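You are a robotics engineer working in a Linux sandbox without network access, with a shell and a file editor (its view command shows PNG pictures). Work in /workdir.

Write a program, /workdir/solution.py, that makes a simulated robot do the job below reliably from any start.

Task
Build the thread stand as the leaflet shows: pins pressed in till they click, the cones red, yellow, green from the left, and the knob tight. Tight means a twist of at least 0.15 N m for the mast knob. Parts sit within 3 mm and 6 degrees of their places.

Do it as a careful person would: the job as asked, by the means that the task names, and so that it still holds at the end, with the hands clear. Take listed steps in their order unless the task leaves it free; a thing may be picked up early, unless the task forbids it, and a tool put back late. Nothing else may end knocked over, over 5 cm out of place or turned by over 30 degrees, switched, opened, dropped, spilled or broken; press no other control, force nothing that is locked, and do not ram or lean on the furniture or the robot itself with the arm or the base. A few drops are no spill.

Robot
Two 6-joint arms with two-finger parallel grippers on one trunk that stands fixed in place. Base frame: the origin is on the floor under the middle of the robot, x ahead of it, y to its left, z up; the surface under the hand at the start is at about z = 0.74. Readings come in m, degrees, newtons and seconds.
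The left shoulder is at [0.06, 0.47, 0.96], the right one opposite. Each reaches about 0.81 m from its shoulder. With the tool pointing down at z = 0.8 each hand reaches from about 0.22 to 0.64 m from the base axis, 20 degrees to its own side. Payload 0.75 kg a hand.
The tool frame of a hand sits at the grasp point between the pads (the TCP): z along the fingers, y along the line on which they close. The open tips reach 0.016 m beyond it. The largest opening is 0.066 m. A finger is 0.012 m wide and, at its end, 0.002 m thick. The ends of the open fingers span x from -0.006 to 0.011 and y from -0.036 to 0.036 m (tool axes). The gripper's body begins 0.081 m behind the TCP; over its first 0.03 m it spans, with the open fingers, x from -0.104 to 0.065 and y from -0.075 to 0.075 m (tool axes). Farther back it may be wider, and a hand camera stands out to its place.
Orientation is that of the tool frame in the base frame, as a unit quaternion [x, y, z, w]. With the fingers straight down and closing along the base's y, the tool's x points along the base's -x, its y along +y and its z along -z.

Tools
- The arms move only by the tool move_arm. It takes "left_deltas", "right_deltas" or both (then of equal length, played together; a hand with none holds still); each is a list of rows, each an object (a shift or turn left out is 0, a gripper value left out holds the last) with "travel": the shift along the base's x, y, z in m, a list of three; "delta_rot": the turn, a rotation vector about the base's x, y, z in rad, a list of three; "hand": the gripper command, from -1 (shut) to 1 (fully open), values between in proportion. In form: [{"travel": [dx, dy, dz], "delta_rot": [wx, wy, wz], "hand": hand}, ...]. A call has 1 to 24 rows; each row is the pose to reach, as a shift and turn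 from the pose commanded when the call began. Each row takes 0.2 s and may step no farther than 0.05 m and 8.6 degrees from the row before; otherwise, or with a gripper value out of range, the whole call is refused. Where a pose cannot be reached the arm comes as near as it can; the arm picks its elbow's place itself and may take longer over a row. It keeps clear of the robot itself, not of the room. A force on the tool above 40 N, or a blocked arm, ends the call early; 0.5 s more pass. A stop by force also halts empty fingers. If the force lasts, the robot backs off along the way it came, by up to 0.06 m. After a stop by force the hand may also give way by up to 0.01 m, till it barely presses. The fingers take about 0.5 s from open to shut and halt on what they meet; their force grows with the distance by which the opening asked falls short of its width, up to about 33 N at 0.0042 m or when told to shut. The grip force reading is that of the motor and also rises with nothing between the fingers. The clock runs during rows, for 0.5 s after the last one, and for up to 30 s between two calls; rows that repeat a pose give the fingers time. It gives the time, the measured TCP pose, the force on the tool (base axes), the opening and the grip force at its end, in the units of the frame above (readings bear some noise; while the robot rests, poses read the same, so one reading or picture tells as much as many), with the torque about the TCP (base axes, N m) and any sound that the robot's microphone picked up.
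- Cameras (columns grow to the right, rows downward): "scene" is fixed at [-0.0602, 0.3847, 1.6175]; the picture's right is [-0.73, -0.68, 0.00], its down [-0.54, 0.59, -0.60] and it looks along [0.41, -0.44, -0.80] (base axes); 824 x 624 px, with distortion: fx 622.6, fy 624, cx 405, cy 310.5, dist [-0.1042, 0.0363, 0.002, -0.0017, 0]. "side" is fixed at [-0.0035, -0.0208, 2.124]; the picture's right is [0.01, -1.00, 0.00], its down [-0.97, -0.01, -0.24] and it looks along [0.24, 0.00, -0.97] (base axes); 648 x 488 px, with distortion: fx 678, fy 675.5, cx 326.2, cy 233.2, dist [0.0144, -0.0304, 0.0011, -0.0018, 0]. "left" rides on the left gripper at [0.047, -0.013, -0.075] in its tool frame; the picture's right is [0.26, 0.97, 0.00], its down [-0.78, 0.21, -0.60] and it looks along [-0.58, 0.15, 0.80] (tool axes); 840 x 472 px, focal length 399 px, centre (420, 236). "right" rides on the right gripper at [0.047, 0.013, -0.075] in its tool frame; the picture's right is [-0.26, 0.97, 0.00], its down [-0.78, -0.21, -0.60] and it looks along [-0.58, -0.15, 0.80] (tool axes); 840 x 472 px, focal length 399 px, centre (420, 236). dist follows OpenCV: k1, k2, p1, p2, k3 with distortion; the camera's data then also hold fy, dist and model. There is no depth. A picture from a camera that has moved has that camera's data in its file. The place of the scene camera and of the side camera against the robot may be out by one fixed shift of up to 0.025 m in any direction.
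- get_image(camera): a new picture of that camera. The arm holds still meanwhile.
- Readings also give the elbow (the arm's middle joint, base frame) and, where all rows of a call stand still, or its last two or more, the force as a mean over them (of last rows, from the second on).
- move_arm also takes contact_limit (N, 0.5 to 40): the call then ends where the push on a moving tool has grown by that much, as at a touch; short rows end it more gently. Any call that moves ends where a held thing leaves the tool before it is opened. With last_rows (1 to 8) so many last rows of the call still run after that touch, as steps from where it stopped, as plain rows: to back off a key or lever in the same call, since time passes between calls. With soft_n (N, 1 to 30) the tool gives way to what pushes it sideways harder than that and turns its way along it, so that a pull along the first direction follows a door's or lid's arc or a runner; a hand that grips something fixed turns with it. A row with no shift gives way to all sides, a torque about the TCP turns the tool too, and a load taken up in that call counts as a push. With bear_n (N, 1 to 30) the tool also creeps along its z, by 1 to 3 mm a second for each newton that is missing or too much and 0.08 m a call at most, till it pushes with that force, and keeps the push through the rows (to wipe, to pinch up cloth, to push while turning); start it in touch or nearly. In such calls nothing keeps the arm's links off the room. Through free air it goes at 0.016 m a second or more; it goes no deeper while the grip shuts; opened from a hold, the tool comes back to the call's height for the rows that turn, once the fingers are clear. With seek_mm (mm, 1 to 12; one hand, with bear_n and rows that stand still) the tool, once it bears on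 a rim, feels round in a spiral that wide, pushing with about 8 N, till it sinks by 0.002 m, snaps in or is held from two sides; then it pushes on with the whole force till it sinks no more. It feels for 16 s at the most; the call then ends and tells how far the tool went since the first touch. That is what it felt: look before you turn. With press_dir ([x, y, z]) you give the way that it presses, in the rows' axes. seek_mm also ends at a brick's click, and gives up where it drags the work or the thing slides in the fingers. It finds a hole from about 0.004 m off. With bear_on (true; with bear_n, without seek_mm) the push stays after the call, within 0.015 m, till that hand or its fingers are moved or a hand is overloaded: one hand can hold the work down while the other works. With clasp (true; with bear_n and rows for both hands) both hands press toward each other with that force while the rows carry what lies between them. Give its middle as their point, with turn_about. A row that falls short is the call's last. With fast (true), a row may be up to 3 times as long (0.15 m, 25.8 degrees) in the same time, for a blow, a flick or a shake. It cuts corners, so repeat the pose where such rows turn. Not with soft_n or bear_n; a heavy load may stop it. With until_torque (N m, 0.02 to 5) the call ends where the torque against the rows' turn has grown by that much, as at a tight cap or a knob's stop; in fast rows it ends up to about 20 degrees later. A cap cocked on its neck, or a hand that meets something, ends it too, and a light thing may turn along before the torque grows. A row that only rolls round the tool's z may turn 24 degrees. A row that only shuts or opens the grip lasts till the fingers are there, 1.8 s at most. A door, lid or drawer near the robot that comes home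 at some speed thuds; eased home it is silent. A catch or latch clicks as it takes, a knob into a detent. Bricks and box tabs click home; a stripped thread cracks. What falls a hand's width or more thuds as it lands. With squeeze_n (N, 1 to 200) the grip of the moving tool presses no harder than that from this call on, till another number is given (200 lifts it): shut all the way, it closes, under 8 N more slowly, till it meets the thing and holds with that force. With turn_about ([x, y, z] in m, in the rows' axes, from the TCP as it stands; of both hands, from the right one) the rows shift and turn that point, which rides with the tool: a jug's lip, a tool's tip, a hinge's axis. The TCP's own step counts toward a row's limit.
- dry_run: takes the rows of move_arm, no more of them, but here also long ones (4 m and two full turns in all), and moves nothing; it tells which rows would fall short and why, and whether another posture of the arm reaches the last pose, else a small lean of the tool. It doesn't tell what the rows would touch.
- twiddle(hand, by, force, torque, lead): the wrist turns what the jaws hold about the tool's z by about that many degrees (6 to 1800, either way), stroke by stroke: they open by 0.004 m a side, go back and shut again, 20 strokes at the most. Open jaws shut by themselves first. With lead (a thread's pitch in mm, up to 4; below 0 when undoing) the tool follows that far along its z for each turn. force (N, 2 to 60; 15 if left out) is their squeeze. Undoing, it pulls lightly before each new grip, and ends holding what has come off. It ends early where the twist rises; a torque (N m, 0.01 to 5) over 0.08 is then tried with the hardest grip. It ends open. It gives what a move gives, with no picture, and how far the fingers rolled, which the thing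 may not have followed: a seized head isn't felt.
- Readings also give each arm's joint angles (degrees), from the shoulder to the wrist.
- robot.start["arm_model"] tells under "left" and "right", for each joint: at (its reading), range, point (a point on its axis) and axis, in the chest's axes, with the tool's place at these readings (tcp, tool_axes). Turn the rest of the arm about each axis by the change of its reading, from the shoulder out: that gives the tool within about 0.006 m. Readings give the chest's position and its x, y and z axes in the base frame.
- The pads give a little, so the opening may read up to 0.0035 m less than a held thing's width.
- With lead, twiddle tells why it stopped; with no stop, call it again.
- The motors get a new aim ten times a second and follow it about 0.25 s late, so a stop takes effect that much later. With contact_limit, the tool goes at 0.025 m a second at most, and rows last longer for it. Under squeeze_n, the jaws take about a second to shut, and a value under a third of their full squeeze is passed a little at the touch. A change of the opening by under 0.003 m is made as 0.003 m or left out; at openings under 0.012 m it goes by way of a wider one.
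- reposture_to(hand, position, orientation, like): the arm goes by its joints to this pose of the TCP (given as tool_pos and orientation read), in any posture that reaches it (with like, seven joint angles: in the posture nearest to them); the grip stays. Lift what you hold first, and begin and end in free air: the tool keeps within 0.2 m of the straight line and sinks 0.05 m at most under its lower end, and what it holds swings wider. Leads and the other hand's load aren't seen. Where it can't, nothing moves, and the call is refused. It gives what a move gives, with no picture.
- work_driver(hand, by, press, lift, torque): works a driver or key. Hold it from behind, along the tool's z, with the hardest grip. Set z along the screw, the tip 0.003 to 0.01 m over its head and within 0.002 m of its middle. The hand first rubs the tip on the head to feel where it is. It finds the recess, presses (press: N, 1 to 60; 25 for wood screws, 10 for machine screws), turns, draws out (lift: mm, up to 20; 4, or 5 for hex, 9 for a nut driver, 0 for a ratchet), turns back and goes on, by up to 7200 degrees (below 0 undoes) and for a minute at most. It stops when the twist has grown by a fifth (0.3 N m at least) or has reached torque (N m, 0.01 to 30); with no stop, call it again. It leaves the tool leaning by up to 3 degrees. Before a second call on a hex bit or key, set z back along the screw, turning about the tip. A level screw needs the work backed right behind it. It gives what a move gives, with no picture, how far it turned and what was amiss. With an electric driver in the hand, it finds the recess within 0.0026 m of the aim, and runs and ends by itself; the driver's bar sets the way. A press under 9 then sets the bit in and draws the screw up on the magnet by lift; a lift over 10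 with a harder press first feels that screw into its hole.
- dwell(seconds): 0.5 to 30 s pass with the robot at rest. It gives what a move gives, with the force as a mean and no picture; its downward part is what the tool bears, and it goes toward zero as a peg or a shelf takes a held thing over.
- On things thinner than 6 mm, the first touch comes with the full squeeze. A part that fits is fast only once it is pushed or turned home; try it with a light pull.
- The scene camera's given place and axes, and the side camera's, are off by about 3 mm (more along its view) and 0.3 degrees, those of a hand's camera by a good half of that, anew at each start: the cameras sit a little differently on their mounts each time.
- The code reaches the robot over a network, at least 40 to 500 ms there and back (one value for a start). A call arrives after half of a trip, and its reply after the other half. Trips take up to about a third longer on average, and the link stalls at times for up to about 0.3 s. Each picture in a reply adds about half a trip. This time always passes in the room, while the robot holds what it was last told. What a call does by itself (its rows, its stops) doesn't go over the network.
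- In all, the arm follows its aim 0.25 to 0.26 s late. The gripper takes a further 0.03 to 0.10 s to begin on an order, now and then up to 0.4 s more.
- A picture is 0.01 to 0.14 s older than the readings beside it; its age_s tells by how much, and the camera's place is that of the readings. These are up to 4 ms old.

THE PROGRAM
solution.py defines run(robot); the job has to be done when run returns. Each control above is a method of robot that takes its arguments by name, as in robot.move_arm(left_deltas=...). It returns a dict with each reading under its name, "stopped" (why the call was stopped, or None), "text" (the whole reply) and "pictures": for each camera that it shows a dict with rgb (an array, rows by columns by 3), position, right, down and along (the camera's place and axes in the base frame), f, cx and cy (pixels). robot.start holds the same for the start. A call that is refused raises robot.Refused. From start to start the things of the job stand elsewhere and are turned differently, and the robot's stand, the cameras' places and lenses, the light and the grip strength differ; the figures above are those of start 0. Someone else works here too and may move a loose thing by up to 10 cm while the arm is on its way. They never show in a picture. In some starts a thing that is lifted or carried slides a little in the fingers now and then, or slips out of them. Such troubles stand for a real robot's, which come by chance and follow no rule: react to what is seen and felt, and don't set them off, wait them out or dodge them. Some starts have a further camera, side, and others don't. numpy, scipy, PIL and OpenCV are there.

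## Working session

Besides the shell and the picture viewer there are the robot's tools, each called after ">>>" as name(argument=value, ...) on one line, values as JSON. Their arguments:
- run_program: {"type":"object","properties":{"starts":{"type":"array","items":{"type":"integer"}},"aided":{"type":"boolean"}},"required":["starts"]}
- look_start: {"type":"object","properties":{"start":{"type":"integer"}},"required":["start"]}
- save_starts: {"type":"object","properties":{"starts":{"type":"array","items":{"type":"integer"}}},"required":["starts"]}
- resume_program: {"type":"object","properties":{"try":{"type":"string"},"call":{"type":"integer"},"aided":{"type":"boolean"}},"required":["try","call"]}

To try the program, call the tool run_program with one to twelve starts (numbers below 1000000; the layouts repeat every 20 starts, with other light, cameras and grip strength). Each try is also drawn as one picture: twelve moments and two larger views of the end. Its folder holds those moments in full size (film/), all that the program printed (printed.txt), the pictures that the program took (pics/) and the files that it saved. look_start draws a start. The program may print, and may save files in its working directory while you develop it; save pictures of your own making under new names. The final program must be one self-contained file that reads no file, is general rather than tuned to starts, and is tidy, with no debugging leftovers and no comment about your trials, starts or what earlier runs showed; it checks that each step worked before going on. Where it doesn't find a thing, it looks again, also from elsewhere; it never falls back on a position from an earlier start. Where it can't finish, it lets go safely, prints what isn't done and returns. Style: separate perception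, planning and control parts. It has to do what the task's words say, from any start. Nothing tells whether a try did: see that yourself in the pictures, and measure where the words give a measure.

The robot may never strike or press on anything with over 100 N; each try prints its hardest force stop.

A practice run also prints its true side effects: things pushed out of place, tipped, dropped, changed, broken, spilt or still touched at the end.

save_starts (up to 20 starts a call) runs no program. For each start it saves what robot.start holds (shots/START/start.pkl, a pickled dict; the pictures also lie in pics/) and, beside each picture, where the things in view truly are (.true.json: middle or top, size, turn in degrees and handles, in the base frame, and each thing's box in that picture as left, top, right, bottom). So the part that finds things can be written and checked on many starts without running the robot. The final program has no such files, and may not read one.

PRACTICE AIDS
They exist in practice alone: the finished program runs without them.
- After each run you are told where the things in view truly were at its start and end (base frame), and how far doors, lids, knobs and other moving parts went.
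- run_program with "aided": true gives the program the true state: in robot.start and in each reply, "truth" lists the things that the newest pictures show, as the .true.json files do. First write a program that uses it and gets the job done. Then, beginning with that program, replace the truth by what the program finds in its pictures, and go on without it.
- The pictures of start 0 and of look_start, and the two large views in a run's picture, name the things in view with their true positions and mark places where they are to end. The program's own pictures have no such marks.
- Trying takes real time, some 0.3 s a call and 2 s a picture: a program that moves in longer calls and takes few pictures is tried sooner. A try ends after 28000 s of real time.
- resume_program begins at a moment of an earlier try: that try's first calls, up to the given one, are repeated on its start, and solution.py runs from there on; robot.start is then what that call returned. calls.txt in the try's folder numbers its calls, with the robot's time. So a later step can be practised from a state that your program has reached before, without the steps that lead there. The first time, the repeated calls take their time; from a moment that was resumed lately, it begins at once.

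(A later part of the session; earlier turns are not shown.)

```bash
cd /workdir; cat src/20_perception.py src/30_calibration.py
```

```text
# ==================================================================================================
# Perception: pictures, and fitting shapes to their edges
# ==================================================================================================

# A set of sampled edges. Going outward over them, the named channel of the picture rises
# (sign 1), falls (-1) or just changes (0).
Trace = namedtuple("Trace", "edges channel sign")
Fit = namedtuple("Fit", "pose information found expected")

# Each colour is a list of soft limits (tone, value that rules it out, value that allows it). The
# tones are the logarithms of red over green, blue over green and brightness, less those of wood.
RED, BLUE, BRIGHT = range(3)
USUAL_WOOD = (0.1, -0.22, 5.2)
GREY = [(BLUE, 0.07, 0.17), (RED, -0.24, -0.17), (RED, 0.06, -0.01)]
COLOURS = {"grey": GREY,
           "white": GREY + [(BRIGHT, -0.1, 0.12)],
           "dark": [(BLUE, 0.0, 0.1), (RED, -0.28, -0.2), (RED, 0.15, 0.05), (BRIGHT, -0.3, -0.55)],
           "black": [(BRIGHT, -1.0, -1.5), (RED, 0.8, 0.6), (RED, -0.45, -0.3)],
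           "red": [(RED, 0.6, 0.85)],
           "green": [(RED, -0.35, -0.55), (BLUE, 0.05, -0.1)],
           "yellow": [(BLUE, -0.55, -0.8), (RED, 0.3, 0.2)],
           "orange": [(RED, 0.12, 0.22), (RED, 0.85, 0.7), (BLUE, -0.12, -0.28)]}


class View:
    """One picture and the pose of its camera, with a mask and solids that hide parts of the scene."""

    def __init__(self, picture):
        self.rgb = picture["rgb"].astype(np.float32)
        self.size = np.array(self.rgb.shape[1::-1])
        self.focal = np.array([picture["f"], picture.get("fy", picture["f"])])
        self.centre = np.array([picture["cx"], picture["cy"]]) - 0.5
        self.distortion = np.asarray(picture.get("dist", np.zeros(5)), float)
        axes = np.array([picture["right"], picture["down"], picture["along"]]).T
        self.read_pose = pose(picture["position"], Rotation.from_matrix(axes).as_matrix())
        self.pose = self.read_pose
        self.hidden = np.zeros(self.rgb.shape[:2], np.uint8)
        self.taken = np.zeros_like(self.hidden)           # the pixels of parts that have been recognised
        self.screens, self.arm_screens = [], []
        self.is_placed = False
        self.channels = {"colour": self.rgb}

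    @property
    def eye(self):
        return self.pose[:3, 3]

    def channel(self, name):
        """The picture as one quantity; the colour ratios do not depend on shading."""
        if name not in self.channels:
            r, g, b = cv2.split(cv2.GaussianBlur(self.rgb, (0, 0), 0.7) + 10)
            self.channels["light"] = 60 * np.log((r + g + b) / 3 + 10)
            self.channels["blue"] = 400 * np.clip((b - r) / (b + r), -0.2, 0.12)
        return self.channels[name]

    def likeness(self, colour):
        """How much each pixel is of a colour, from 0 to 1, judged against the board's wood."""
        if "tones" not in self.channels:
            r, g, b = cv2.split(np.log(cv2.GaussianBlur(self.rgb, (0, 0), 0.8) + 8))
            tones = np.dstack([r - g, b - g, (r + g + b) / 3])
            board = surface_points(box([-0.15, -0.39, MM], [0.16, 0.39, MM]), 10 * MM)
            board = board[(np.abs(board[:, :2]) > PLATE_HALF).any(1)]
            pixels = np.rint(self.project(board[self.sees(board)])).astype(int)
            wood = np.median(tones[pixels[:, 1], pixels[:, 0]], axis=0) if len(pixels) > 20 else USUAL_WOOD
            self.channels["tones"] = tones - np.float32(wood)
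        tones = self.channels["tones"]
        return np.prod([np.clip((tones[..., tone] - no) / (yes - no), 0, 1) for tone, no, yes in COLOURS[colour]], 0)

    def project(self, points):
        local = (np.asarray(points) - self.eye) @ self.pose[:3, :3]
        flat = local[..., :2] / np.maximum(local[..., 2:], 2 * MM)
        if self.distortion.any():
            k1, k2, p1, p2, k3 = self.distortion
            x, y = flat[..., 0], flat[..., 1]
            rr = np.minimum(x * x + y * y, 1.2)
            gain = 1 + rr * (k1 + rr * (k2 + rr * k3))
            flat = np.stack([x * gain + 2 * p1 * x * y + p2 * (rr + 2 * x * x),
                             y * gain + 2 * p2 * x * y + p1 * (rr + 2 * y * y)], -1)
        return flat * self.focal + self.centre

    def rays(self, pixels):
        flat = (np.asarray(pixels, float).reshape(-1, 1, 2) - self.centre) / self.focal
        flat = cv2.undistortPoints(flat, np.eye(3), self.distortion)[:, 0]
        return unit(np.c_[flat, np.ones(len(flat))] @ self.pose[:3, :3].T)

    def on_level(self, pixels, height):
        """Where the rays through some pixels meet a level plane."""
        rays = self.rays(pixels)
        return self.eye + rays * ((height - self.eye[2]) / np.minimum(rays[:, 2:], -1e-3))

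    def shows(self, pixels):
        """Which pixels lie inside the picture and are not masked."""
        inside = ((pixels > 2) & (pixels < self.size - 3)).all(-1)
        at = np.clip(np.rint(pixels), 0, self.size - 1).astype(int)
        return inside & (self.hidden[at[..., 1], at[..., 0]] == 0)

    def sees(self, points):
        """Which points are in the picture and in plain sight."""
        ahead = (points - self.eye) @ self.pose[:3, 2] > 10 * MM
        return ahead & self.shows(self.project(points)) & ~blocked(self.eye, points, self.screens)

    def sample(self, image, pixels):
        at = np.asarray(pixels, np.float32)
        return cv2.remap(image, at[..., 0], at[..., 1], cv2.INTER_LINEAR,
                         borderMode=cv2.BORDER_REPLICATE)

    def mask(self, mask, points, margin):
        """Marks in a mask the convex body spanned by some points."""
        ahead = points[(points - self.eye) @ self.pose[:3, 2] > 4 * MM]
        if len(ahead) >= 3:
            hull = cv2.convexHull(np.clip(self.project(ahead), -9000, 9000).astype(np.int32))
            cv2.fillConvexPoly(mask, hull, 1)
            cv2.polylines(mask, [hull], True, 1, 2 * margin)

    def normals(self, edges, t):
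        """The pixels of sampled edges at the pose t, and their outward normals in the picture."""
        at = self.project(carry(t, edges[:, :3]))
        along = unit(self.project(carry(t, edges[:, :3] + 1e-4 * edges[:, 3:6])) - at)
        outward = self.project(carry(t, edges[:, :3] + 1e-4 * edges[:, 6:])) - at
        normal = along[:, ::-1] * [1, -1]
        return at, normal * np.where((normal * outward).sum(1) < 0, -1, 1)[:, None]


def match_edges(view, trace, t, reach):
    """Looks across each sampled edge for the step in the picture that belongs to it.

    Returns the model points, pixels and normals of the matches, and how many were in sight.
    """
    edges = trace.edges[view.sees(carry(t, trace.edges[:, :3]))]
    if not len(edges):
        return np.empty((0, 3)), np.empty((0, 2)), np.empty((0, 2)), 0
    at, normal = view.normals(edges, t)
    offsets = np.arange(-reach - 1.5, reach + 1.6, 0.5)
    across = at[:, None] + offsets[:, None] * normal[:, None]
    along = (normal[:, ::-1] * [1, -1])[:, None]
    profile = sum(view.sample(view.channel(trace.channel), across + s * along) for s in (-1, 0, 1)) / 3
    step, offsets = profile[:, 4:] - profile[:, :-4], offsets[2:-2]
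    if step.ndim == 3:
        step = np.linalg.norm(step, axis=2) / 1.7
    else:
        step = step * trace.sign if trace.sign else np.abs(step)
    before, here, after = step[:, :-2], step[:, 1:-1], step[:, 2:]
    score = np.where((here >= before) & (here >= after) & (here > 5), here, 0)
    best = np.argmax(score * np.exp(-0.5 * (offsets[1:-1] / reach) ** 2), axis=1)
    pick = np.arange(len(at)), best
    bend = np.minimum(before[pick] - 2 * here[pick] + after[pick], -1e-6)
    pixels = at + normal * (offsets[best + 1] + 0.25 * (before[pick] - after[pick]) / bend)[:, None]
    good = (score[pick] > 0) & view.shows(pixels)
    return edges[good, :3], pixels[good], normal[good], len(edges)


def fit_shape(views, shape, guess, covariance, reaches, start=None):
    """Fits the pose of a rigid shape to one or more views, with a prior about `guess`.

    shape(eye) lists the traces seen from a point in the shape's own frame. The edges are
    looked for within each of the `reaches` (pixels) in turn.
    """
    t = guess if start is None else start
    prior = np.linalg.inv(covariance)
    for reach in reaches:
        matches = [(view, match_edges(view, trace, t, reach)) for view in views
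                   for trace in shape(carry(inverse(t), view.eye))]
        scale = max(reach / 3, 0.8)
        for _ in range(4):
            misses, slopes = [np.empty(0)], [np.empty((0, 6))]
            for view, (points, pixels, normals, _) in matches:
                points = carry(t, points)
                at = view.project(points)
                slope = np.stack([((view.project(points + 1e-5 * axis) - at) * normals).sum(1) / 1e-5
                                  for axis in (X, Y, Z)], 1)
                misses.append(((at - pixels) * normals).sum(1))
                slopes.append(np.hstack([slope, np.cross(points - t[:3, 3], slope)]))
            miss, slope = np.concatenate(misses), np.vstack(slopes)
            weight = 1 / (1 + (miss / scale) ** 2) ** 2 / scale ** 2
            information = slope.T @ (slope * weight[:, None])
            t = nudged(t, -np.linalg.solve(information + prior,
                                           slope.T @ (weight * miss) + prior @ gap(t, guess)))
    return Fit(t, information, int((np.abs(miss) < 1.2).sum()), sum(m[3] for _, m in matches))


def best_shift(view, traces, poses, span, stride=2):
    """Slides a shape's outline over the picture, at each of some poses, to where it fits best.

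    Returns the best of the poses, the shift in pixels and the mean edge strength there.
    """
    gradients = {}
    for name in {trace.channel for trace in traces}:
        smooth = cv2.GaussianBlur(view.channel(name), (0, 0), stride)
        gradient = np.stack([cv2.Sobel(smooth, cv2.CV_32F, 1, 0), cv2.Sobel(smooth, cv2.CV_32F, 0, 1)], -1)
        gradient *= ((view.hidden == 0) / (np.linalg.norm(gradient, axis=2) + 20))[..., None]
        gradients[name] = np.pad(gradient, ((1, 1), (1, 1), (0, 0)))
    steps = np.arange(-span, span + 1, stride)
    shifts = np.stack(np.meshgrid(steps, steps), -1).reshape(-1, 2)
    results = []
    for t in poses:
        score, count = np.zeros(len(shifts)), 1
        for trace in traces:
            at, normal = view.normals(trace.edges, t)
            near = ((at > -span) & (at < view.size + span)).all(1)
            cell = np.clip(np.rint(at[near]).astype(int) + shifts[:, None] + 1, 0, view.size + 1)
            rise = (gradients[trace.channel][cell[..., 1], cell[..., 0]] * normal[near]).sum(2)
            score += (rise * trace.sign if trace.sign else np.abs(rise)).sum(1)
            count += view.shows(at).sum()
        results.append((score.max(), t, shifts[score.argmax()], count))
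    score, t, shift, count = max(results, key=lambda result: result[0])
    return t, shift, score / count


# ---- the fingers, and the landmarks that place a camera -------------------------------------------

def finger_shape(opening, channel):
    edges = [line(*finger_points(edge, sign, opening), outward, count) for sign in (1, -1)
             for edge, outward, count in zip(FINGER_EDGES, (-sign * Y, -sign * Y, Z), (16, 6, 14))]
    return lambda eye: [Trace(np.vstack(edges), channel, int(channel == "light"))]


def find_mount(view, side, opening):
    """The true pose of a hand's camera in the tool frame, from the fingers in its picture."""
    view.pose = camera_mount(side)
    to_tool = lever(-view.eye)
    covariance = to_tool @ spread(1.2, 0.17) @ to_tool.T
    traces = finger_shape(opening, "light")(view.eye)
    _, shift, _ = best_shift(view, traces, [pose()], 24)
    sideways = view.pose[:3, :2] @ (shift / view.focal) * norm(TIP - view.eye)
    rough = fit_shape([view], finger_shape(opening, "light"), pose(), covariance, (8, 5, 3), pose(sideways))
    fit = fit_shape([view], finger_shape(opening, "colour"), pose(), covariance, (2, 2), rough.pose)
    if fit.found < 0.6 * fit.expected:
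        return Fit(view.pose, np.linalg.inv(spread(1.2, 0.17)), 0, fit.expected)
    return fit._replace(pose=inverse(fit.pose) @ view.pose,
                        information=to_tool.T @ (fit.information / 4 + np.linalg.inv(covariance)) @ to_tool)


def hide_fingers(view, tool, opening, margin=7):
    for sign in (1, -1):
        for hull in FINGER_HULLS:
            view.mask(view.hidden, carry(tool, finger_points(hull, sign, opening)), margin)


def find_plate(view):
    """Roughly where the stand seems to be in a picture: a blue rectangle with wood around it."""
    cell = 4 * MM
    x, y = np.meshgrid(np.arange(-0.35, 0.35, cell), np.arange(-0.45, 0.45, cell))
    ground = np.stack([x, y, np.full_like(x, PLATE_TOP)], -1)
    pixels = view.project(ground)
    seen = view.shows(pixels)
    blue = view.sample(view.channel("blue"), pixels)
    if seen.mean() < 0.1:
        return None
    blue = np.float32(np.tanh((blue - np.mean(np.percentile(blue[seen], [10, 90]))) / 15) * seen)
    around = np.stack(np.meshgrid(*[np.arange(-48, 49) * cell] * 2), -1)
    results = []
    for yaw in np.radians(np.arange(-24, 25, 4)):
        beyond = (np.abs(around @ turn(Z * yaw)[:2, :2]) - PLATE_HALF).max(-1)
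        inside, border = beyond < 0, (beyond > 8 * MM) & (beyond < 40 * MM)
        score = cv2.filter2D(blue, -1, np.float32(inside / inside.sum() - border / border.sum()),
                             borderType=cv2.BORDER_CONSTANT)
        results.append((score.max(), ground.reshape(-1, 3)[score.argmax()], yaw))
    score, place, yaw = max(results, key=lambda result: result[0])
    return pose(place - PLATE_TOP * Z, turn(Z * yaw)) if score > 0.7 else None


def board_rim(eye):
    rim = np.vstack(rectangle(BOARD_MIDDLE, BOARD_HALF, 14 * MM))
    behind_leaflet = (rim[:, 6] > 0.5) & (np.abs(rim[:, 1]) < 0.24)
    return rim[(facing(rim, eye) < 0) & ~behind_leaflet]


def rough_landmarks(eye, near_level=None):
    """The outlines of the blue plate on the wooden board, and of the board on the table.

    The plate's colour may end at the top or at the foot of a wall that faces the camera, so those
    edges are taken at `near_level`, or left out.
    """
    plate = np.vstack(rectangle(PLATE_TOP * Z, PLATE_HALF, 8 * MM))
    near = facing(plate, eye) > 0.05
    if near_level is None:
        plate = plate[~near]
    else:
        plate[near, 2] = near_level
    holes = np.vstack([ring(hole, HOLE_RADIUS, 8) for hole in HOLES])
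    return [Trace(plate, "blue", -1), Trace(np.vstack([board_rim(eye), holes]), "blue", 1)]


def fine_landmarks(eye):
    """The sharp edges of the plate, its holes and its socket, and the rim of the board."""
    plate = np.vstack(rectangle(PLATE_TOP * Z, PLATE_HALF, 7 * MM))
    side = facing(plate, eye)
    edges = [plate[(side < 0) | (side > 0.12)], board_rim(eye)]
    edges += [ring(hole, HOLE_RADIUS, 10) for hole in HOLES]
    edges += rectangle(SOCKET, SOCKET_OUTER, 5 * MM) + rectangle(SOCKET, SOCKET_INNER, 5 * MM)
    return [Trace(np.vstack(edges), "colour", 0)]


def find_camera(view, covariance):
    """Fits a camera's pose to the landmarks, given the covariance of its present pose.

    The fit's information matrix is that of a twist of the camera.
    """
    predicted = view.pose
    to_origin = lever(-view.eye)
    prior = to_origin @ covariance @ to_origin.T
    sigma = np.sqrt(np.diag(covariance))
    doubt = view.focal[0] * (sigma[3:].max() + sigma[:3].max() / max(view.eye[2], 0.1))
    seen = find_plate(view) if doubt > 12 else None
    fits = []
    for reaches, level in (((), None), ((12, 8, 5), None), ((24, 16, 10, 5), PLATE_TOP), ((24, 16, 10, 5), 0.0)):
        rough = pose() if seen is None else seen
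        if reaches:
            rough = fit_shape([view], lambda eye: rough_landmarks(eye, level), pose(), prior, reaches, rough).pose
        fits.append(fit_shape([view], fine_landmarks, pose(), prior, (6, 4, 2.5, 2), rough))
        if fits[-1].found > 0.9 * fits[-1].expected:
            break
    best = max(fits, key=lambda fit: fit.found)
    # A much weaker prior leaves the picture's own word, which is what the calibration needs.
    fit = fit_shape([view], fine_landmarks, best.pose, 100 * prior, (2,))
    return fit._replace(pose=inverse(fit.pose) @ predicted,
                        information=to_origin.T @ fit.information @ to_origin)


# ---- the parts ------------------------------------------------------------------------------------

def part_shape(kind):
    def shape(eye):
        edges = np.vstack(kind.edges(eye))
        hidden = blocked(eye, edges[:, :3], kind.solids, -2.6 * MM if kind.solids[0].is_round else -0.4 * MM)
        return [Trace(edges[~hidden], "colour", 0)]
    return shape


def fit_part(views, kind, guess, covariance, reaches=(9, 6, 4, 2.5, 2), start=None):
    """Fits a part's pose near a guess; the turn of a round part about its axis is left alone."""
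    if not kind.repeat:
        free = np.eye(6)
        free[3:, 3:] -= 0.999 * np.outer(guess[:3, 2], guess[:3, 2])
        covariance = free @ covariance @ free
    return fit_shape(views, part_shape(kind), guess, covariance, reaches, start)


def spot(views, kind, stance, count):
    """The likeliest places for a part to rest, by the colours on level cuts through it."""
    cell = 2 * MM
    x, y = np.meshgrid(np.arange(-0.19, 0.23, cell), np.arange(-0.44, 0.44, cell))
    solids = placed(kind.solids, stance.pose)
    steps = int(np.linalg.norm(np.vstack([surface_points(s, 0.05) for s in solids])[:, :2], axis=1).max() / cell) + 8
    around = np.stack(np.meshgrid(*[np.arange(-steps, steps + 1) * cell] * 2, [0.0]), -1).reshape(-1, 3)
    oblong = kind is GUIDE or 0.1 < lean(stance.pose) < 3
    yaws = np.radians(np.arange(0, 360 if oblong else 1, 5))
    scores = np.zeros((len(yaws), *x.shape), np.float32)
    for height, colour, bordered in stance.cuts:
        level = np.stack([x, y, np.full_like(x, height * MM)], -1)
        total, weight = np.zeros(x.shape, np.float32), np.full(x.shape, 0.2, np.float32)
        for view in views:
            pixels = view.project(level)
            seen = view.shows(pixels) & (view.sample(view.taken, pixels) == 0)
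            seen = seen * np.minimum(0.3 / np.linalg.norm(level - view.eye, axis=2), 1.2) ** 3
            total += view.sample(view.likeness(colour), pixels) * seen
            weight += seen
        cut = [s for s in solids if distances(s.pose[None, :3, 3] * [1, 1, 0] + height * MM * Z, [s])[0] < 0]
        for score, yaw in zip(scores, yaws):
            beyond = distances(around @ turn(Z * yaw) + height * MM * Z, cut).reshape(2 * steps + 1, -1)
            inside, border = beyond < 0, (beyond > 4 * MM) & (beyond < 14 * MM)
            score += cv2.filter2D(total / weight, -1, np.float32(inside / inside.sum() - bordered * border / border.sum()),
                                  borderType=cv2.BORDER_CONSTANT) / len(stance.cuts)
    on_board = (np.abs(np.dstack([x, y]) - BOARD_MIDDLE[:2]) < BOARD_HALF).all(2)
    best, turns = scores.max(0) * on_board, yaws[scores.argmax(0)]
    places = []
    while len(places) < count and best.max() > 0.2:
        at = np.unravel_index(best.argmax(), best.shape)
        places.append(pose([x[at], y[at], 0], turn(Z * turns[at])))
        best[np.hypot(x - x[at], y - y[at]) < 12 * MM] = 0
    return places


def match(fit):
    """How well a fit is borne out: the share of its edges that were found, less for few edges."""
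    return fit.found / (fit.expected + 12)


def fit_near(views, kind, guess, covariance):
    """Fits a part from its guessed pose and from others around that; the more, the worse it goes."""
    starts = np.random.default_rng(0).normal(size=(30, 6)) @ np.linalg.cholesky(covariance).T
    best = fit_part(views, kind, guess, covariance, (12, 8, 5, 3, 2))
    for tried, twist in enumerate(starts):
        if match(best) > 0.85 - 0.01 * tried:
            break
        best = max(best, fit_part(views, kind, guess, covariance, start=nudged(guess, 1.3 * twist)), key=match)
    return best


def fit_resting(views, kind, guess, shift=5):
    """Fits a part that rests on something level, trying the turns that its colours cannot tell."""
    guesses = [guess]
    if kind is HOLDER:
        guesses = [guess @ pose(rotation=turn(Z * angle)) for angle in np.radians([0, 15, 30])]
    elif kind is MAST and lean(guess) > 1:
        guesses.append(swung(guess, carry(guess, MAST_LENGTH / 2 * Z), Z * np.pi))
    return max((fit_part(views, kind, t, spread([shift, shift, 0.4], [0.3, 0.3, 6])) for t in guesses), key=match)


# ==================================================================================================
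# Arm model and calibration
# ==================================================================================================

JOINTS = [0, 1, 3, 4, 5, 6]               # the robot lists a seventh joint that does not move
SIDES = {"left": 1, "right": -1}


class Chain:
    """The kinematics of one arm in the robot's base frame; at zero angles it points straight up."""

    def __init__(self, start, name):
        model = start["arm_model"][name]
        chest = np.array(start["chest position"])
        self.points = np.array(model["point"])[JOINTS] + chest
        self.axes = unit(np.array(model["axis"])[JOINTS])
        self.tool = pose(model["tcp"] + chest,
                         Rotation.from_matrix(np.transpose(model["tool_axes"])).as_matrix())
        tool, axes, points = self.frames(-np.radians(model["at"])[JOINTS])
        points[:, 1], points[3:, 0] = points[0, 1], points[2, 0]          # takes out the rounding
        self.axes, self.points = np.round(axes), points
        self.tool = pose([*points[5, :2], tool[2, 3]], np.round(tool[:3, :3]))

    def frames(self, q):
        """The tool's pose, and each joint's axis and a point on it."""
        rotation, shift = np.eye(3), np.zeros(3)
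        axes, points = np.empty((6, 3)), np.empty((6, 3))
        for i in range(6):
            axes[i], points[i] = rotation @ self.axes[i], rotation @ self.points[i] + shift
            rotation = rotation @ turn(self.axes[i] * q[i])
            shift = points[i] - rotation @ self.points[i]
        return pose(shift, rotation) @ self.tool, axes, points

    def forward(self, q):
        return self.frames(q)[0]

    def slope(self, q, point=(0, 0, 0)):
        """The twist of a point on the tool for a unit turn of each joint, in columns."""
        tool, axes, points = self.frames(q)
        return np.hstack([np.cross(axes, carry(tool, point) - points), axes]).T

    def solve(self, target):
        """The joint angles for a tool pose, with the elbow up and the wrist bent down, or None."""
        shoulder, elbow, wrist = self.points[[1, 2, 4]]
        moved = target @ inverse(self.tool)
        reach = carry(moved, wrist) - shoulder
        upper, fore = norm(elbow - shoulder), norm(wrist - elbow)
        cosine = (reach @ reach - upper ** 2 - fore ** 2) / (2 * upper * fore)
        if abs(cosine) >= 1:
            return None
        bend, crook = np.arccos(cosine), np.arctan2(*(elbow - shoulder)[[0, 2]])
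        bearing = np.arctan2(reach[1], reach[0])
        pitch = np.arctan2(norm(reach[:2]), reach[2]) - np.arctan2(fore * np.sin(bend), upper + fore * cosine)
        r = turn(-Y * (pitch + bend)) @ turn(-Z * bearing) @ moved[:3, :3]
        q = [bearing, pitch - crook, bend + crook, np.arctan2(r[1, 2], r[0, 2]),
             np.arccos(np.clip(r[2, 2], -1, 1)), np.arctan2(r[2, 1], -r[2, 0])]
        return q * np.sign(self.axes.sum(1))

    def weight_torques(self, q):
        """Roughly the torque of the arm's own weight about each joint, in N m."""
        tool, axes, points = self.frames(q)
        masses = [(8, 1, (points[1] + points[2]) / 2), (6, 2, (points[2] + points[4]) / 2),
                  (9, 5, carry(tool, [-0.015, 0, -0.11]))]
        return sum(np.cross(at - points, -weight * Z) * (np.arange(6) <= joint)[:, None] * axes
                   for weight, joint, at in masses).sum(1)


Sighting = namedtuple("Sighting", "name q torques read seen information")


class Calibration:
    """Learns from the hand cameras how the arms' readings relate to true poses in the stand frame.

    The unknowns are a twist of the stand and, for each arm, its joints' offsets, their give under
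    the arm's weight, a twist of its foot and one of its camera's mount.
    """

    ARM_SPREAD = np.r_[np.full(6, 2.5 * DEG), np.full(6, 0.1 * DEG), np.full(3, 2 * MM), np.full(3, 0.1 * DEG)]
    SLOP = spread(0.3, 0.06)              # what the model leaves unexplained at any one pose

    def __init__(self, chains, mounts, stand):
        self.chains, self.first_mounts, self.first_stand = chains, mounts, stand
        self.slots = {name: slice(6 + 24 * i, 30 + 24 * i) for i, name in enumerate(SIDES)}
        self.prior = block_diag(np.linalg.inv(spread([20, 20, 2], [0.1, 0.1, 2])),
                                *[block_diag(np.diag(self.ARM_SPREAD ** -2), mounts[name].information)
                                  for name in SIDES])
        self.state = np.zeros(len(self.prior))
        self.covariance = np.linalg.inv(self.prior)
        self.sightings = []

    def frame(self, name):
        """Takes an arm's own coordinates to the stand frame."""
        foot = self.chains[name].points[0]
        twist = self.state[self.slots[name]][12:18]
        return inverse(nudged(self.first_stand, self.state[:6])) @ shifted(swung(pose(), foot, twist[3:]), twist[:3])

    def mount(self, name):
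        """The pose of a hand's camera in its tool frame."""
        return nudged(self.first_mounts[name].pose, self.state[self.slots[name]][18:])

    def bend(self, name, torques):
        """How far the true joint angles lie from the read ones."""
        arm = self.state[self.slots[name]]
        return arm[:6] + arm[6:12] * torques

    def predict(self, name, q, read, torques):
        """The true pose of a hand's camera from the tool's read pose, and its slope by the unknowns."""
        chain, frame = self.chains[name], self.frame(name)
        tool, axes, points = chain.frames(q + self.bend(name, torques))
        tool = frame @ tool @ inverse(chain.forward(q)) @ read
        camera = tool @ self.mount(name)
        axes, points = axes @ frame[:3, :3].T, carry(frame, points)
        joints = np.hstack([np.cross(axes, camera[:3, 3] - points), axes]).T
        slope = np.zeros((6, len(self.state)))
        slope[:, :6] = -lever(camera[:3, 3])
        slope[:, self.slots[name]] = np.hstack([joints, joints * torques, lever(camera[:3, 3] - points[0]),
                                                np.kron(np.eye(2), tool[:3, :3])])
        return camera, slope

    def camera(self, name, q, view=None):
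        """The expected pose of a hand's camera, at a posture or for a picture, and its covariance."""
        chain = self.chains[name]
        read = chain.forward(q) if view is None else view.read_pose @ inverse(camera_mount(SIDES[name]))
        camera, slope = self.predict(name, q, read, chain.weight_torques(q))
        return camera, slope @ self.covariance @ slope.T + self.SLOP

    def add(self, name, q, view, fit):
        """Takes in a measured camera pose and solves anew for all the unknowns."""
        information = np.linalg.inv(np.linalg.inv(fit.information + 1e-3 * np.eye(6)) + self.SLOP)
        self.sightings.append(Sighting(name, q, self.chains[name].weight_torques(q),
                                       view.read_pose @ inverse(camera_mount(SIDES[name])), fit.pose, information))
        for _ in range(3 if len(self.sightings) < 16 else 1):
            normal, pull = self.prior, -self.prior @ self.state
            for s in self.sightings:
                camera, slope = self.predict(s.name, s.q, s.read, s.torques)
                miss = gap(s.seen, camera)
                trust = 1 if s is self.sightings[-1] else 1 / (1 + miss @ s.information @ miss / 40)
                normal = normal + trust * slope.T @ s.information @ slope
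                pull = pull + trust * slope.T @ s.information @ miss
            self.covariance = np.linalg.inv(normal)
            self.state = self.state + self.covariance @ pull
```

```bash
cd /workdir; cat src/40_planning.py
```

```text
# ==================================================================================================
# Planning: postures, clear paths and places to look from
# ==================================================================================================

DOWN = np.diag([-1.0, 1.0, -1.0])


def attitude(bearing, tilt):
    """The tool's rotation with the fingers leaning by `tilt` from straight down toward `bearing`."""
    return turn(Z * bearing) @ turn(-Y * tilt) @ DOWN


def tool_at(point, rotation, tool_point):
    """The tool pose that brings a point of the tool frame to a point in the room."""
    return pose(point - rotation @ tool_point, rotation)


def clearance(points, solids):
    """The least distance between some points and some solids, up to as much as is of interest."""
    least, across = 25 * MM, np.transpose(points).copy()
    for solid in solids:
        reach = np.abs(solid.pose[:3, :3]) @ solid.half + max(least, 0)
        near = np.all([np.abs(row - middle) < half for row, middle, half in zip(across, solid.pose[:3, 3], reach)], 0)
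        if near.any():
            least = min(least, distances(points[near], [solid]).min())
    return least


class Arm:
    """An arm as the planner knows it: read joint angles against true poses in the stand frame."""

    LOWEST = np.radians([-120, -80, 37, -110, 15, -168])
    HIGHEST = np.radians([120, 65, 150, 110, 120, 168])

    def __init__(self, name, calibration):
        self.name, self.calibration, self.chain = name, calibration, calibration.chains[name]

    @property
    def shoulder(self):
        return carry(self.calibration.frame(self.name), self.chain.points[1])

    @property
    def mount(self):
        return self.calibration.mount(self.name)

    def bend(self, q):
        return self.calibration.bend(self.name, self.chain.weight_torques(q))

    def tool(self, q):
        return self.calibration.frame(self.name) @ self.chain.forward(q + self.bend(q))

    def joints(self, tool, slack=0.0):
        """The joint angles for a tool pose, or None if they lie outside the working range."""
        q = self.chain.solve(inverse(self.calibration.frame(self.name)) @ tool)
        if q is None or (q < self.LOWEST - 0.2).any() or (q > self.HIGHEST + 0.2).any():
            return None
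        q = q - self.bend(q)
        return q if ((q > self.LOWEST - slack) & (q < self.HIGHEST + slack)).all() else None

    def strain(self, q):
        """Grows from 0 toward 1 for each joint that nears the end of its working range."""
        room = np.minimum(q - self.LOWEST, self.HIGHEST - q) / np.radians([10, 10, 14, 50, 25, 40])
        return (np.maximum(1 - room, 0) ** 2).sum()

    def outward(self, point):
        """The bearing from the shoulder to a point."""
        return np.arctan2(*(point - self.shoulder)[1::-1])


def straight_path(arm, start, goal, pivot=(0, 0, 0)):
    """Joint angles that take a point of the tool along a straight line, or None."""
    start, goal = start @ pose(pivot), goal @ pose(pivot)
    twist = gap(goal, start)
    count = int(2 + norm(twist[:3]) / (8 * MM) + norm(twist[3:]) / (4 * DEG))
    path = [arm.joints(nudged(start, part * twist) @ inverse(pose(pivot)), 5 * DEG)
            for part in np.linspace(0, 1, count)]
    return None if any(q is None for q in path) else np.array(path)


def clear_path(arm, start, goal, points, solids, margin=14 * MM):
    """Joint angles that take the points of a hand from one posture to another past the solids.

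    The arm lifts and draws in on the way as far as it has to. Near the two ends the path may be
    as tight as they are themselves.
    """
    def room(q):
        return clearance(carry(arm.tool(q), points), solids)

    parts = np.linspace(0, 1, 25)
    ease = np.clip(np.minimum(parts, 1 - parts) / 0.2, 0, 1)
    allowed = np.where(parts < 0.5, min(room(start), margin), min(room(goal), margin)) - 2 * MM
    allowed = allowed + ease * (margin - allowed)
    for lift, draw in np.radians([(0, 0), (4, 0), (8, 0), (14, 0), (22, 0), (22, 25), (32, 0), (32, 30), (45, 30)]):
        along = np.clip((parts - 0.12) / 0.76, 0, 1) if lift else parts
        detour = np.array([0, -lift - draw, draw, 0, lift, 0])
        path = np.clip(start + np.outer(along, goal - start) + np.outer(ease, detour),
                       arm.LOWEST - 6 * DEG, arm.HIGHEST + 6 * DEG)
        if all(room(q) > least for q, least in zip(path[1:-1], allowed[1:-1])):
            return path
    return None


Vantage = namedtuple("Vantage", "q tool eye")


def vantages(arm, point, distance, points, solids, tilts=(-30, -15, 0, 15, 30, 45)):
    """Clear postures from which the hand's camera sees a point between the open fingers."""
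    camera = arm.mount[:3, 3]
    sight = camera + distance * unit(TIP - camera)
    found = []
    for bearing in arm.outward(point) + np.radians(np.arange(-120, 121, 20)):
        for tilt in np.radians(tilts):
            tool = tool_at(point, attitude(bearing, tilt), sight)
            q = arm.joints(tool)
            if q is not None and clearance(carry(tool, points), solids) > 20 * MM:
                found.append(Vantage(q, tool, carry(tool, camera)))
    return found


# ---- grasps ---------------------------------------------------------------------------------------

PINCH = np.array([3.5, 0, 13]) * MM       # the middle of the patch with which the fingers hold
LIFT = 28 * MM                            # by which a part is first raised straight up
HOVER = 14 * MM                           # over the height at which a part would first touch

# `tool` is the tool's pose in the part's frame, `width` the part's where it is held, `opening`
# that of the fingers on their way to it, and `cost` grows as the grasp gets less sure.
Grasp = namedtuple("Grasp", "tool width opening cost")
Posture = namedtuple("Posture", "cost tool")
Transfer = namedtuple("Transfer", "cost hand part grasp pick place seat")


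class Seat(namedtuple("Seat", "base offset depth repeat swing", defaults=[0])):
    """Where a part is to be put: the part that it goes on (or None) and its pose on that, how far
    it is lowered from the first touch, the turn after which it sits the same (0 for any), and how
    far the hand must be free to turn it either way."""

    @property
    def pose(self):
        return self.offset if self.base is None else self.base.pose @ self.offset

    @property
    def place(self):
        return self.pose[:3, 3]

    @property
    def axis(self):
        return self.base.pose[:3, 2] if self.base else Z

    def turned(self, t, angle):
        return swung(t, self.place, self.axis * angle)

    def poses(self):
        return [self.turned(self.pose, angle) for angle in turns(self.repeat)]

    def nearest(self, near):
        """The way of sitting here that is nearest to a pose."""
        angle = rotvec(near[:3, :3] @ self.pose[:3, :3].T) @ self.axis
        return self.turned(self.pose, angle - wrapped(angle, self.repeat) if self.repeat else angle)

    def tool(self, hand):
        """The tool pose with which a hand's load sits here."""
        return self.nearest(hand.tool @ hand.hold) @ inverse(hand.hold)

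    def moves(self, tool):
        """The poses that a hand must reach from one in which it holds a part here."""
        swings = [self.turned(tool, sign * self.swing) for sign in (1, -1) if self.swing]
        return [shifted(tool, (self.depth + HOVER) * self.axis), backed(tool)] + swings


def grasps(points, tilts, width, room, bearings=(0,), best_tilt=0):
    """Ways to hold a part at some points, of which the first is the surest; lengths in millimetres.

    Near a part's foot the fingers hold so much higher that their leaning tips do not stand out.
    """
    def grasp(rank, point, bearing, tilt):
        lowest = 1.3 * MM + (TIP - PINCH)[2] * np.cos(tilt * DEG) + 5 * MM * abs(np.sin(tilt * DEG))
        tool = tool_at(np.maximum(np.array(point) * MM, [-1, -1, lowest]), attitude(bearing * DEG, tilt * DEG), PINCH)
        return Grasp(tool, width * MM, (width + room) * MM, 0.15 * rank ** 2 + ((abs(tilt) - best_tilt) / 25) ** 2)

    return [grasp(rank, point, bearing, sign * tilt) for rank, point in enumerate(points)
            for bearing in bearings for tilt in tilts for sign in ((1, -1) if tilt else (1,))]


LEANING = (0, 8, 15, 22, 30, 38, 45, 52)
GRASPS = {name: sorted(options, key=lambda grasp: grasp.cost) for name, options in {
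    "pin": grasps([(0, 0, 68), (0, 0, 54)], LEANING, 12, 14),
    "holder": grasps([(0, 0, 15)], LEANING, 33, 18),
    "cone": grasps([(0, 0, 78)], LEANING, 43, 20),
    "mast": grasps([(0, 0, 150), (0, 0, 165), (0, 0, 135)], (45, 55, 65, 75), 14, 14, best_tilt=50),
    "thread guide": [grasp for side in (1, -1) for grasp in grasps(
        [(0, side * y, 4.5) for y in (16, 23, 30, 38, 46, 54)], LEANING, 24, 14, (90, -90))],
    "knob": grasps([(0, 0, 9)], LEANING, 29, 16)}.items()}


def turns(repeat):
    return np.arange(0, 2 * np.pi - 1e-6, repeat or 15 * DEG)


def backed(tool, distance=65 * MM):
    return tool @ pose(-distance * Z)


def best_posture(arm, tools, moves, opening, solids):
    """Of some tool poses, the one that the arm reaches best and from which it is free to make some moves."""
    reached = []
    for tool in (tool for tool in tools if tool[2, 2] < -0.1):
        ends = [tool, *moves(tool)] if arm.joints(tool) is not None else [tool]
        joints = list(takewhile(lambda q: q is not None, map(arm.joints, ends)))
        if len(joints) == len(ends):
            reached.append((max(map(arm.strain, joints)) + 0.04 * abs(joints[0][5]), ends))
    points, best = gripper_points(opening), Posture(np.inf, None)
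    low, high = [s for s in solids if is_low(s)], [s for s in solids if not is_low(s)]
    for strain, (tool, *ends) in sorted(reached, key=lambda option: option[0]):
        if strain > best.cost:
            break
        sweep = np.vstack([carry(tool, points)] + [carry(nudged(tool, gap(end, tool) * part), points)
                                                   for end in ends for part in (0.33, 0.66, 1)])
        room = clearance(sweep, high)
        cost = strain + 1.5 * max(1 - room / (12 * MM), 0) ** 2
        if room > 3 * MM and cost < best.cost and clearance(sweep, low) > 0.5 * MM:
            best = Posture(cost, tool)
    return best


class Site:
    """The poses that a part has, or may be given, at one place, and how the hands reach it there."""

    def __init__(self, poses, moves, solids, seat=None):
        self.poses, self.moves, self.solids, self.seat = poses, moves, solids, seat
        self.postures = {}

    @classmethod
    def at_seat(cls, seat, solids):
        return cls(seat.poses(), seat.moves, solids, seat)

    @classmethod
    def of_part(cls, kind, t, lift, solids):
        return cls([t @ pose(rotation=turn(Z * angle)) for angle in turns(kind.repeat)],
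                   lambda tool: [shifted(tool, lift * Z), backed(tool)], solids)

    def posture(self, hand, grasp):
        key = hand.name, id(grasp)
        if key not in self.postures:
            self.postures[key] = best_posture(hand.arm, [t @ grasp.tool for t in self.poses], self.moves,
                                              grasp.opening, self.solids)
        return self.postures[key]


def plan_transfer(hands, part, source, target, limit):
    """The best way to take a part from one site to another, if one costs less than a limit."""
    best, sites = None, sorted((target, source), key=lambda site: -len(site.postures))
    for grasp, hand in product(GRASPS[part.kind.name], hands):
        cost = grasp.cost
        for site in sites:
            cost += site.posture(hand, grasp).cost if cost < limit else 0
        if cost < limit:
            limit, best = cost, Transfer(cost, hand, part, grasp, source.posture(hand, grasp).tool,
                                         target.posture(hand, grasp).tool, target.seat)
    return best


def free_poses(kind, solids, toward):
    """Upright poses on the board, clear of other things and well apart, those nearest to some points first."""
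    cell, repeat = 4 * MM, kind.repeat if kind is GUIDE else 0
    x, y = np.meshgrid(np.arange(-0.152, 0.17, cell), np.arange(-0.392, 0.396, cell))
    places = np.c_[x.ravel(), y.ravel(), np.zeros(x.size)]
    free = np.uint8(distances(places + 5 * MM * Z, [s for s in solids if s is not RESTS[0]]) > 12 * MM)
    around = np.stack(np.meshgrid(*[np.arange(-27, 28) * cell] * 2, [5 * MM]), -1).reshape(-1, 3)
    far = np.max([np.linalg.norm(places - point, axis=1) for point in toward], axis=0)
    poses = []
    for yaw in np.arange(0, repeat or 1e-3, 15 * DEG):
        footprint = np.uint8(distances(around @ turn(Z * yaw), kind.solids) < cell / 2).reshape(55, 55)
        fits = cv2.erode(free.reshape(x.shape), footprint, borderValue=0).ravel() > 0
        for _ in range(4 if repeat else 10):
            if fits.any():
                at = np.argmin(np.where(fits, far, np.inf))
                poses.append((far[at], pose(places[at], turn(Z * yaw))))
                fits &= np.linalg.norm(places - places[at], axis=1) > 35 * MM
    return [t for _, t in sorted(poses, key=lambda option: option[0])]


def plan_relay(hands, part, source, target, limit):
    """The first of two transfers that take a part to a site by way of a free place on the board.

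    Its cost is that of both.
    """
    best = None
    for t in free_poses(part.kind, source.solids, [hand.arm.shoulder for hand in hands]):
        onward = plan_transfer(hands, part, Site.of_part(part.kind, t, LIFT, source.solids), target, limit)
        stop = Site.at_seat(Seat(None, t, 0, part.kind.repeat if part.kind is GUIDE else 0), source.solids)
        first = onward and plan_transfer(hands, part, source, stop, limit - onward.cost)
        if first:
            best = first._replace(cost=first.cost + onward.cost)
            limit = best.cost - 0.1
    return best


def swing_range(arm, tool, seat, opening, solids):
    """The angles to which a hand can turn about a seat's axis, anticlockwise and clockwise."""
    def is_free(angle):
        turned = seat.turned(tool, angle)
        q = arm.joints(turned)
        return (q is not None and arm.strain(q) < 1.2
                and clearance(carry(turned, gripper_points(opening)), solids) > 8 * MM)

    return [sign * max([15 * DEG, *takewhile(lambda angle: is_free(sign * angle), np.radians(range(20, 81, 5)))])
            for sign in (1, -1)]
```

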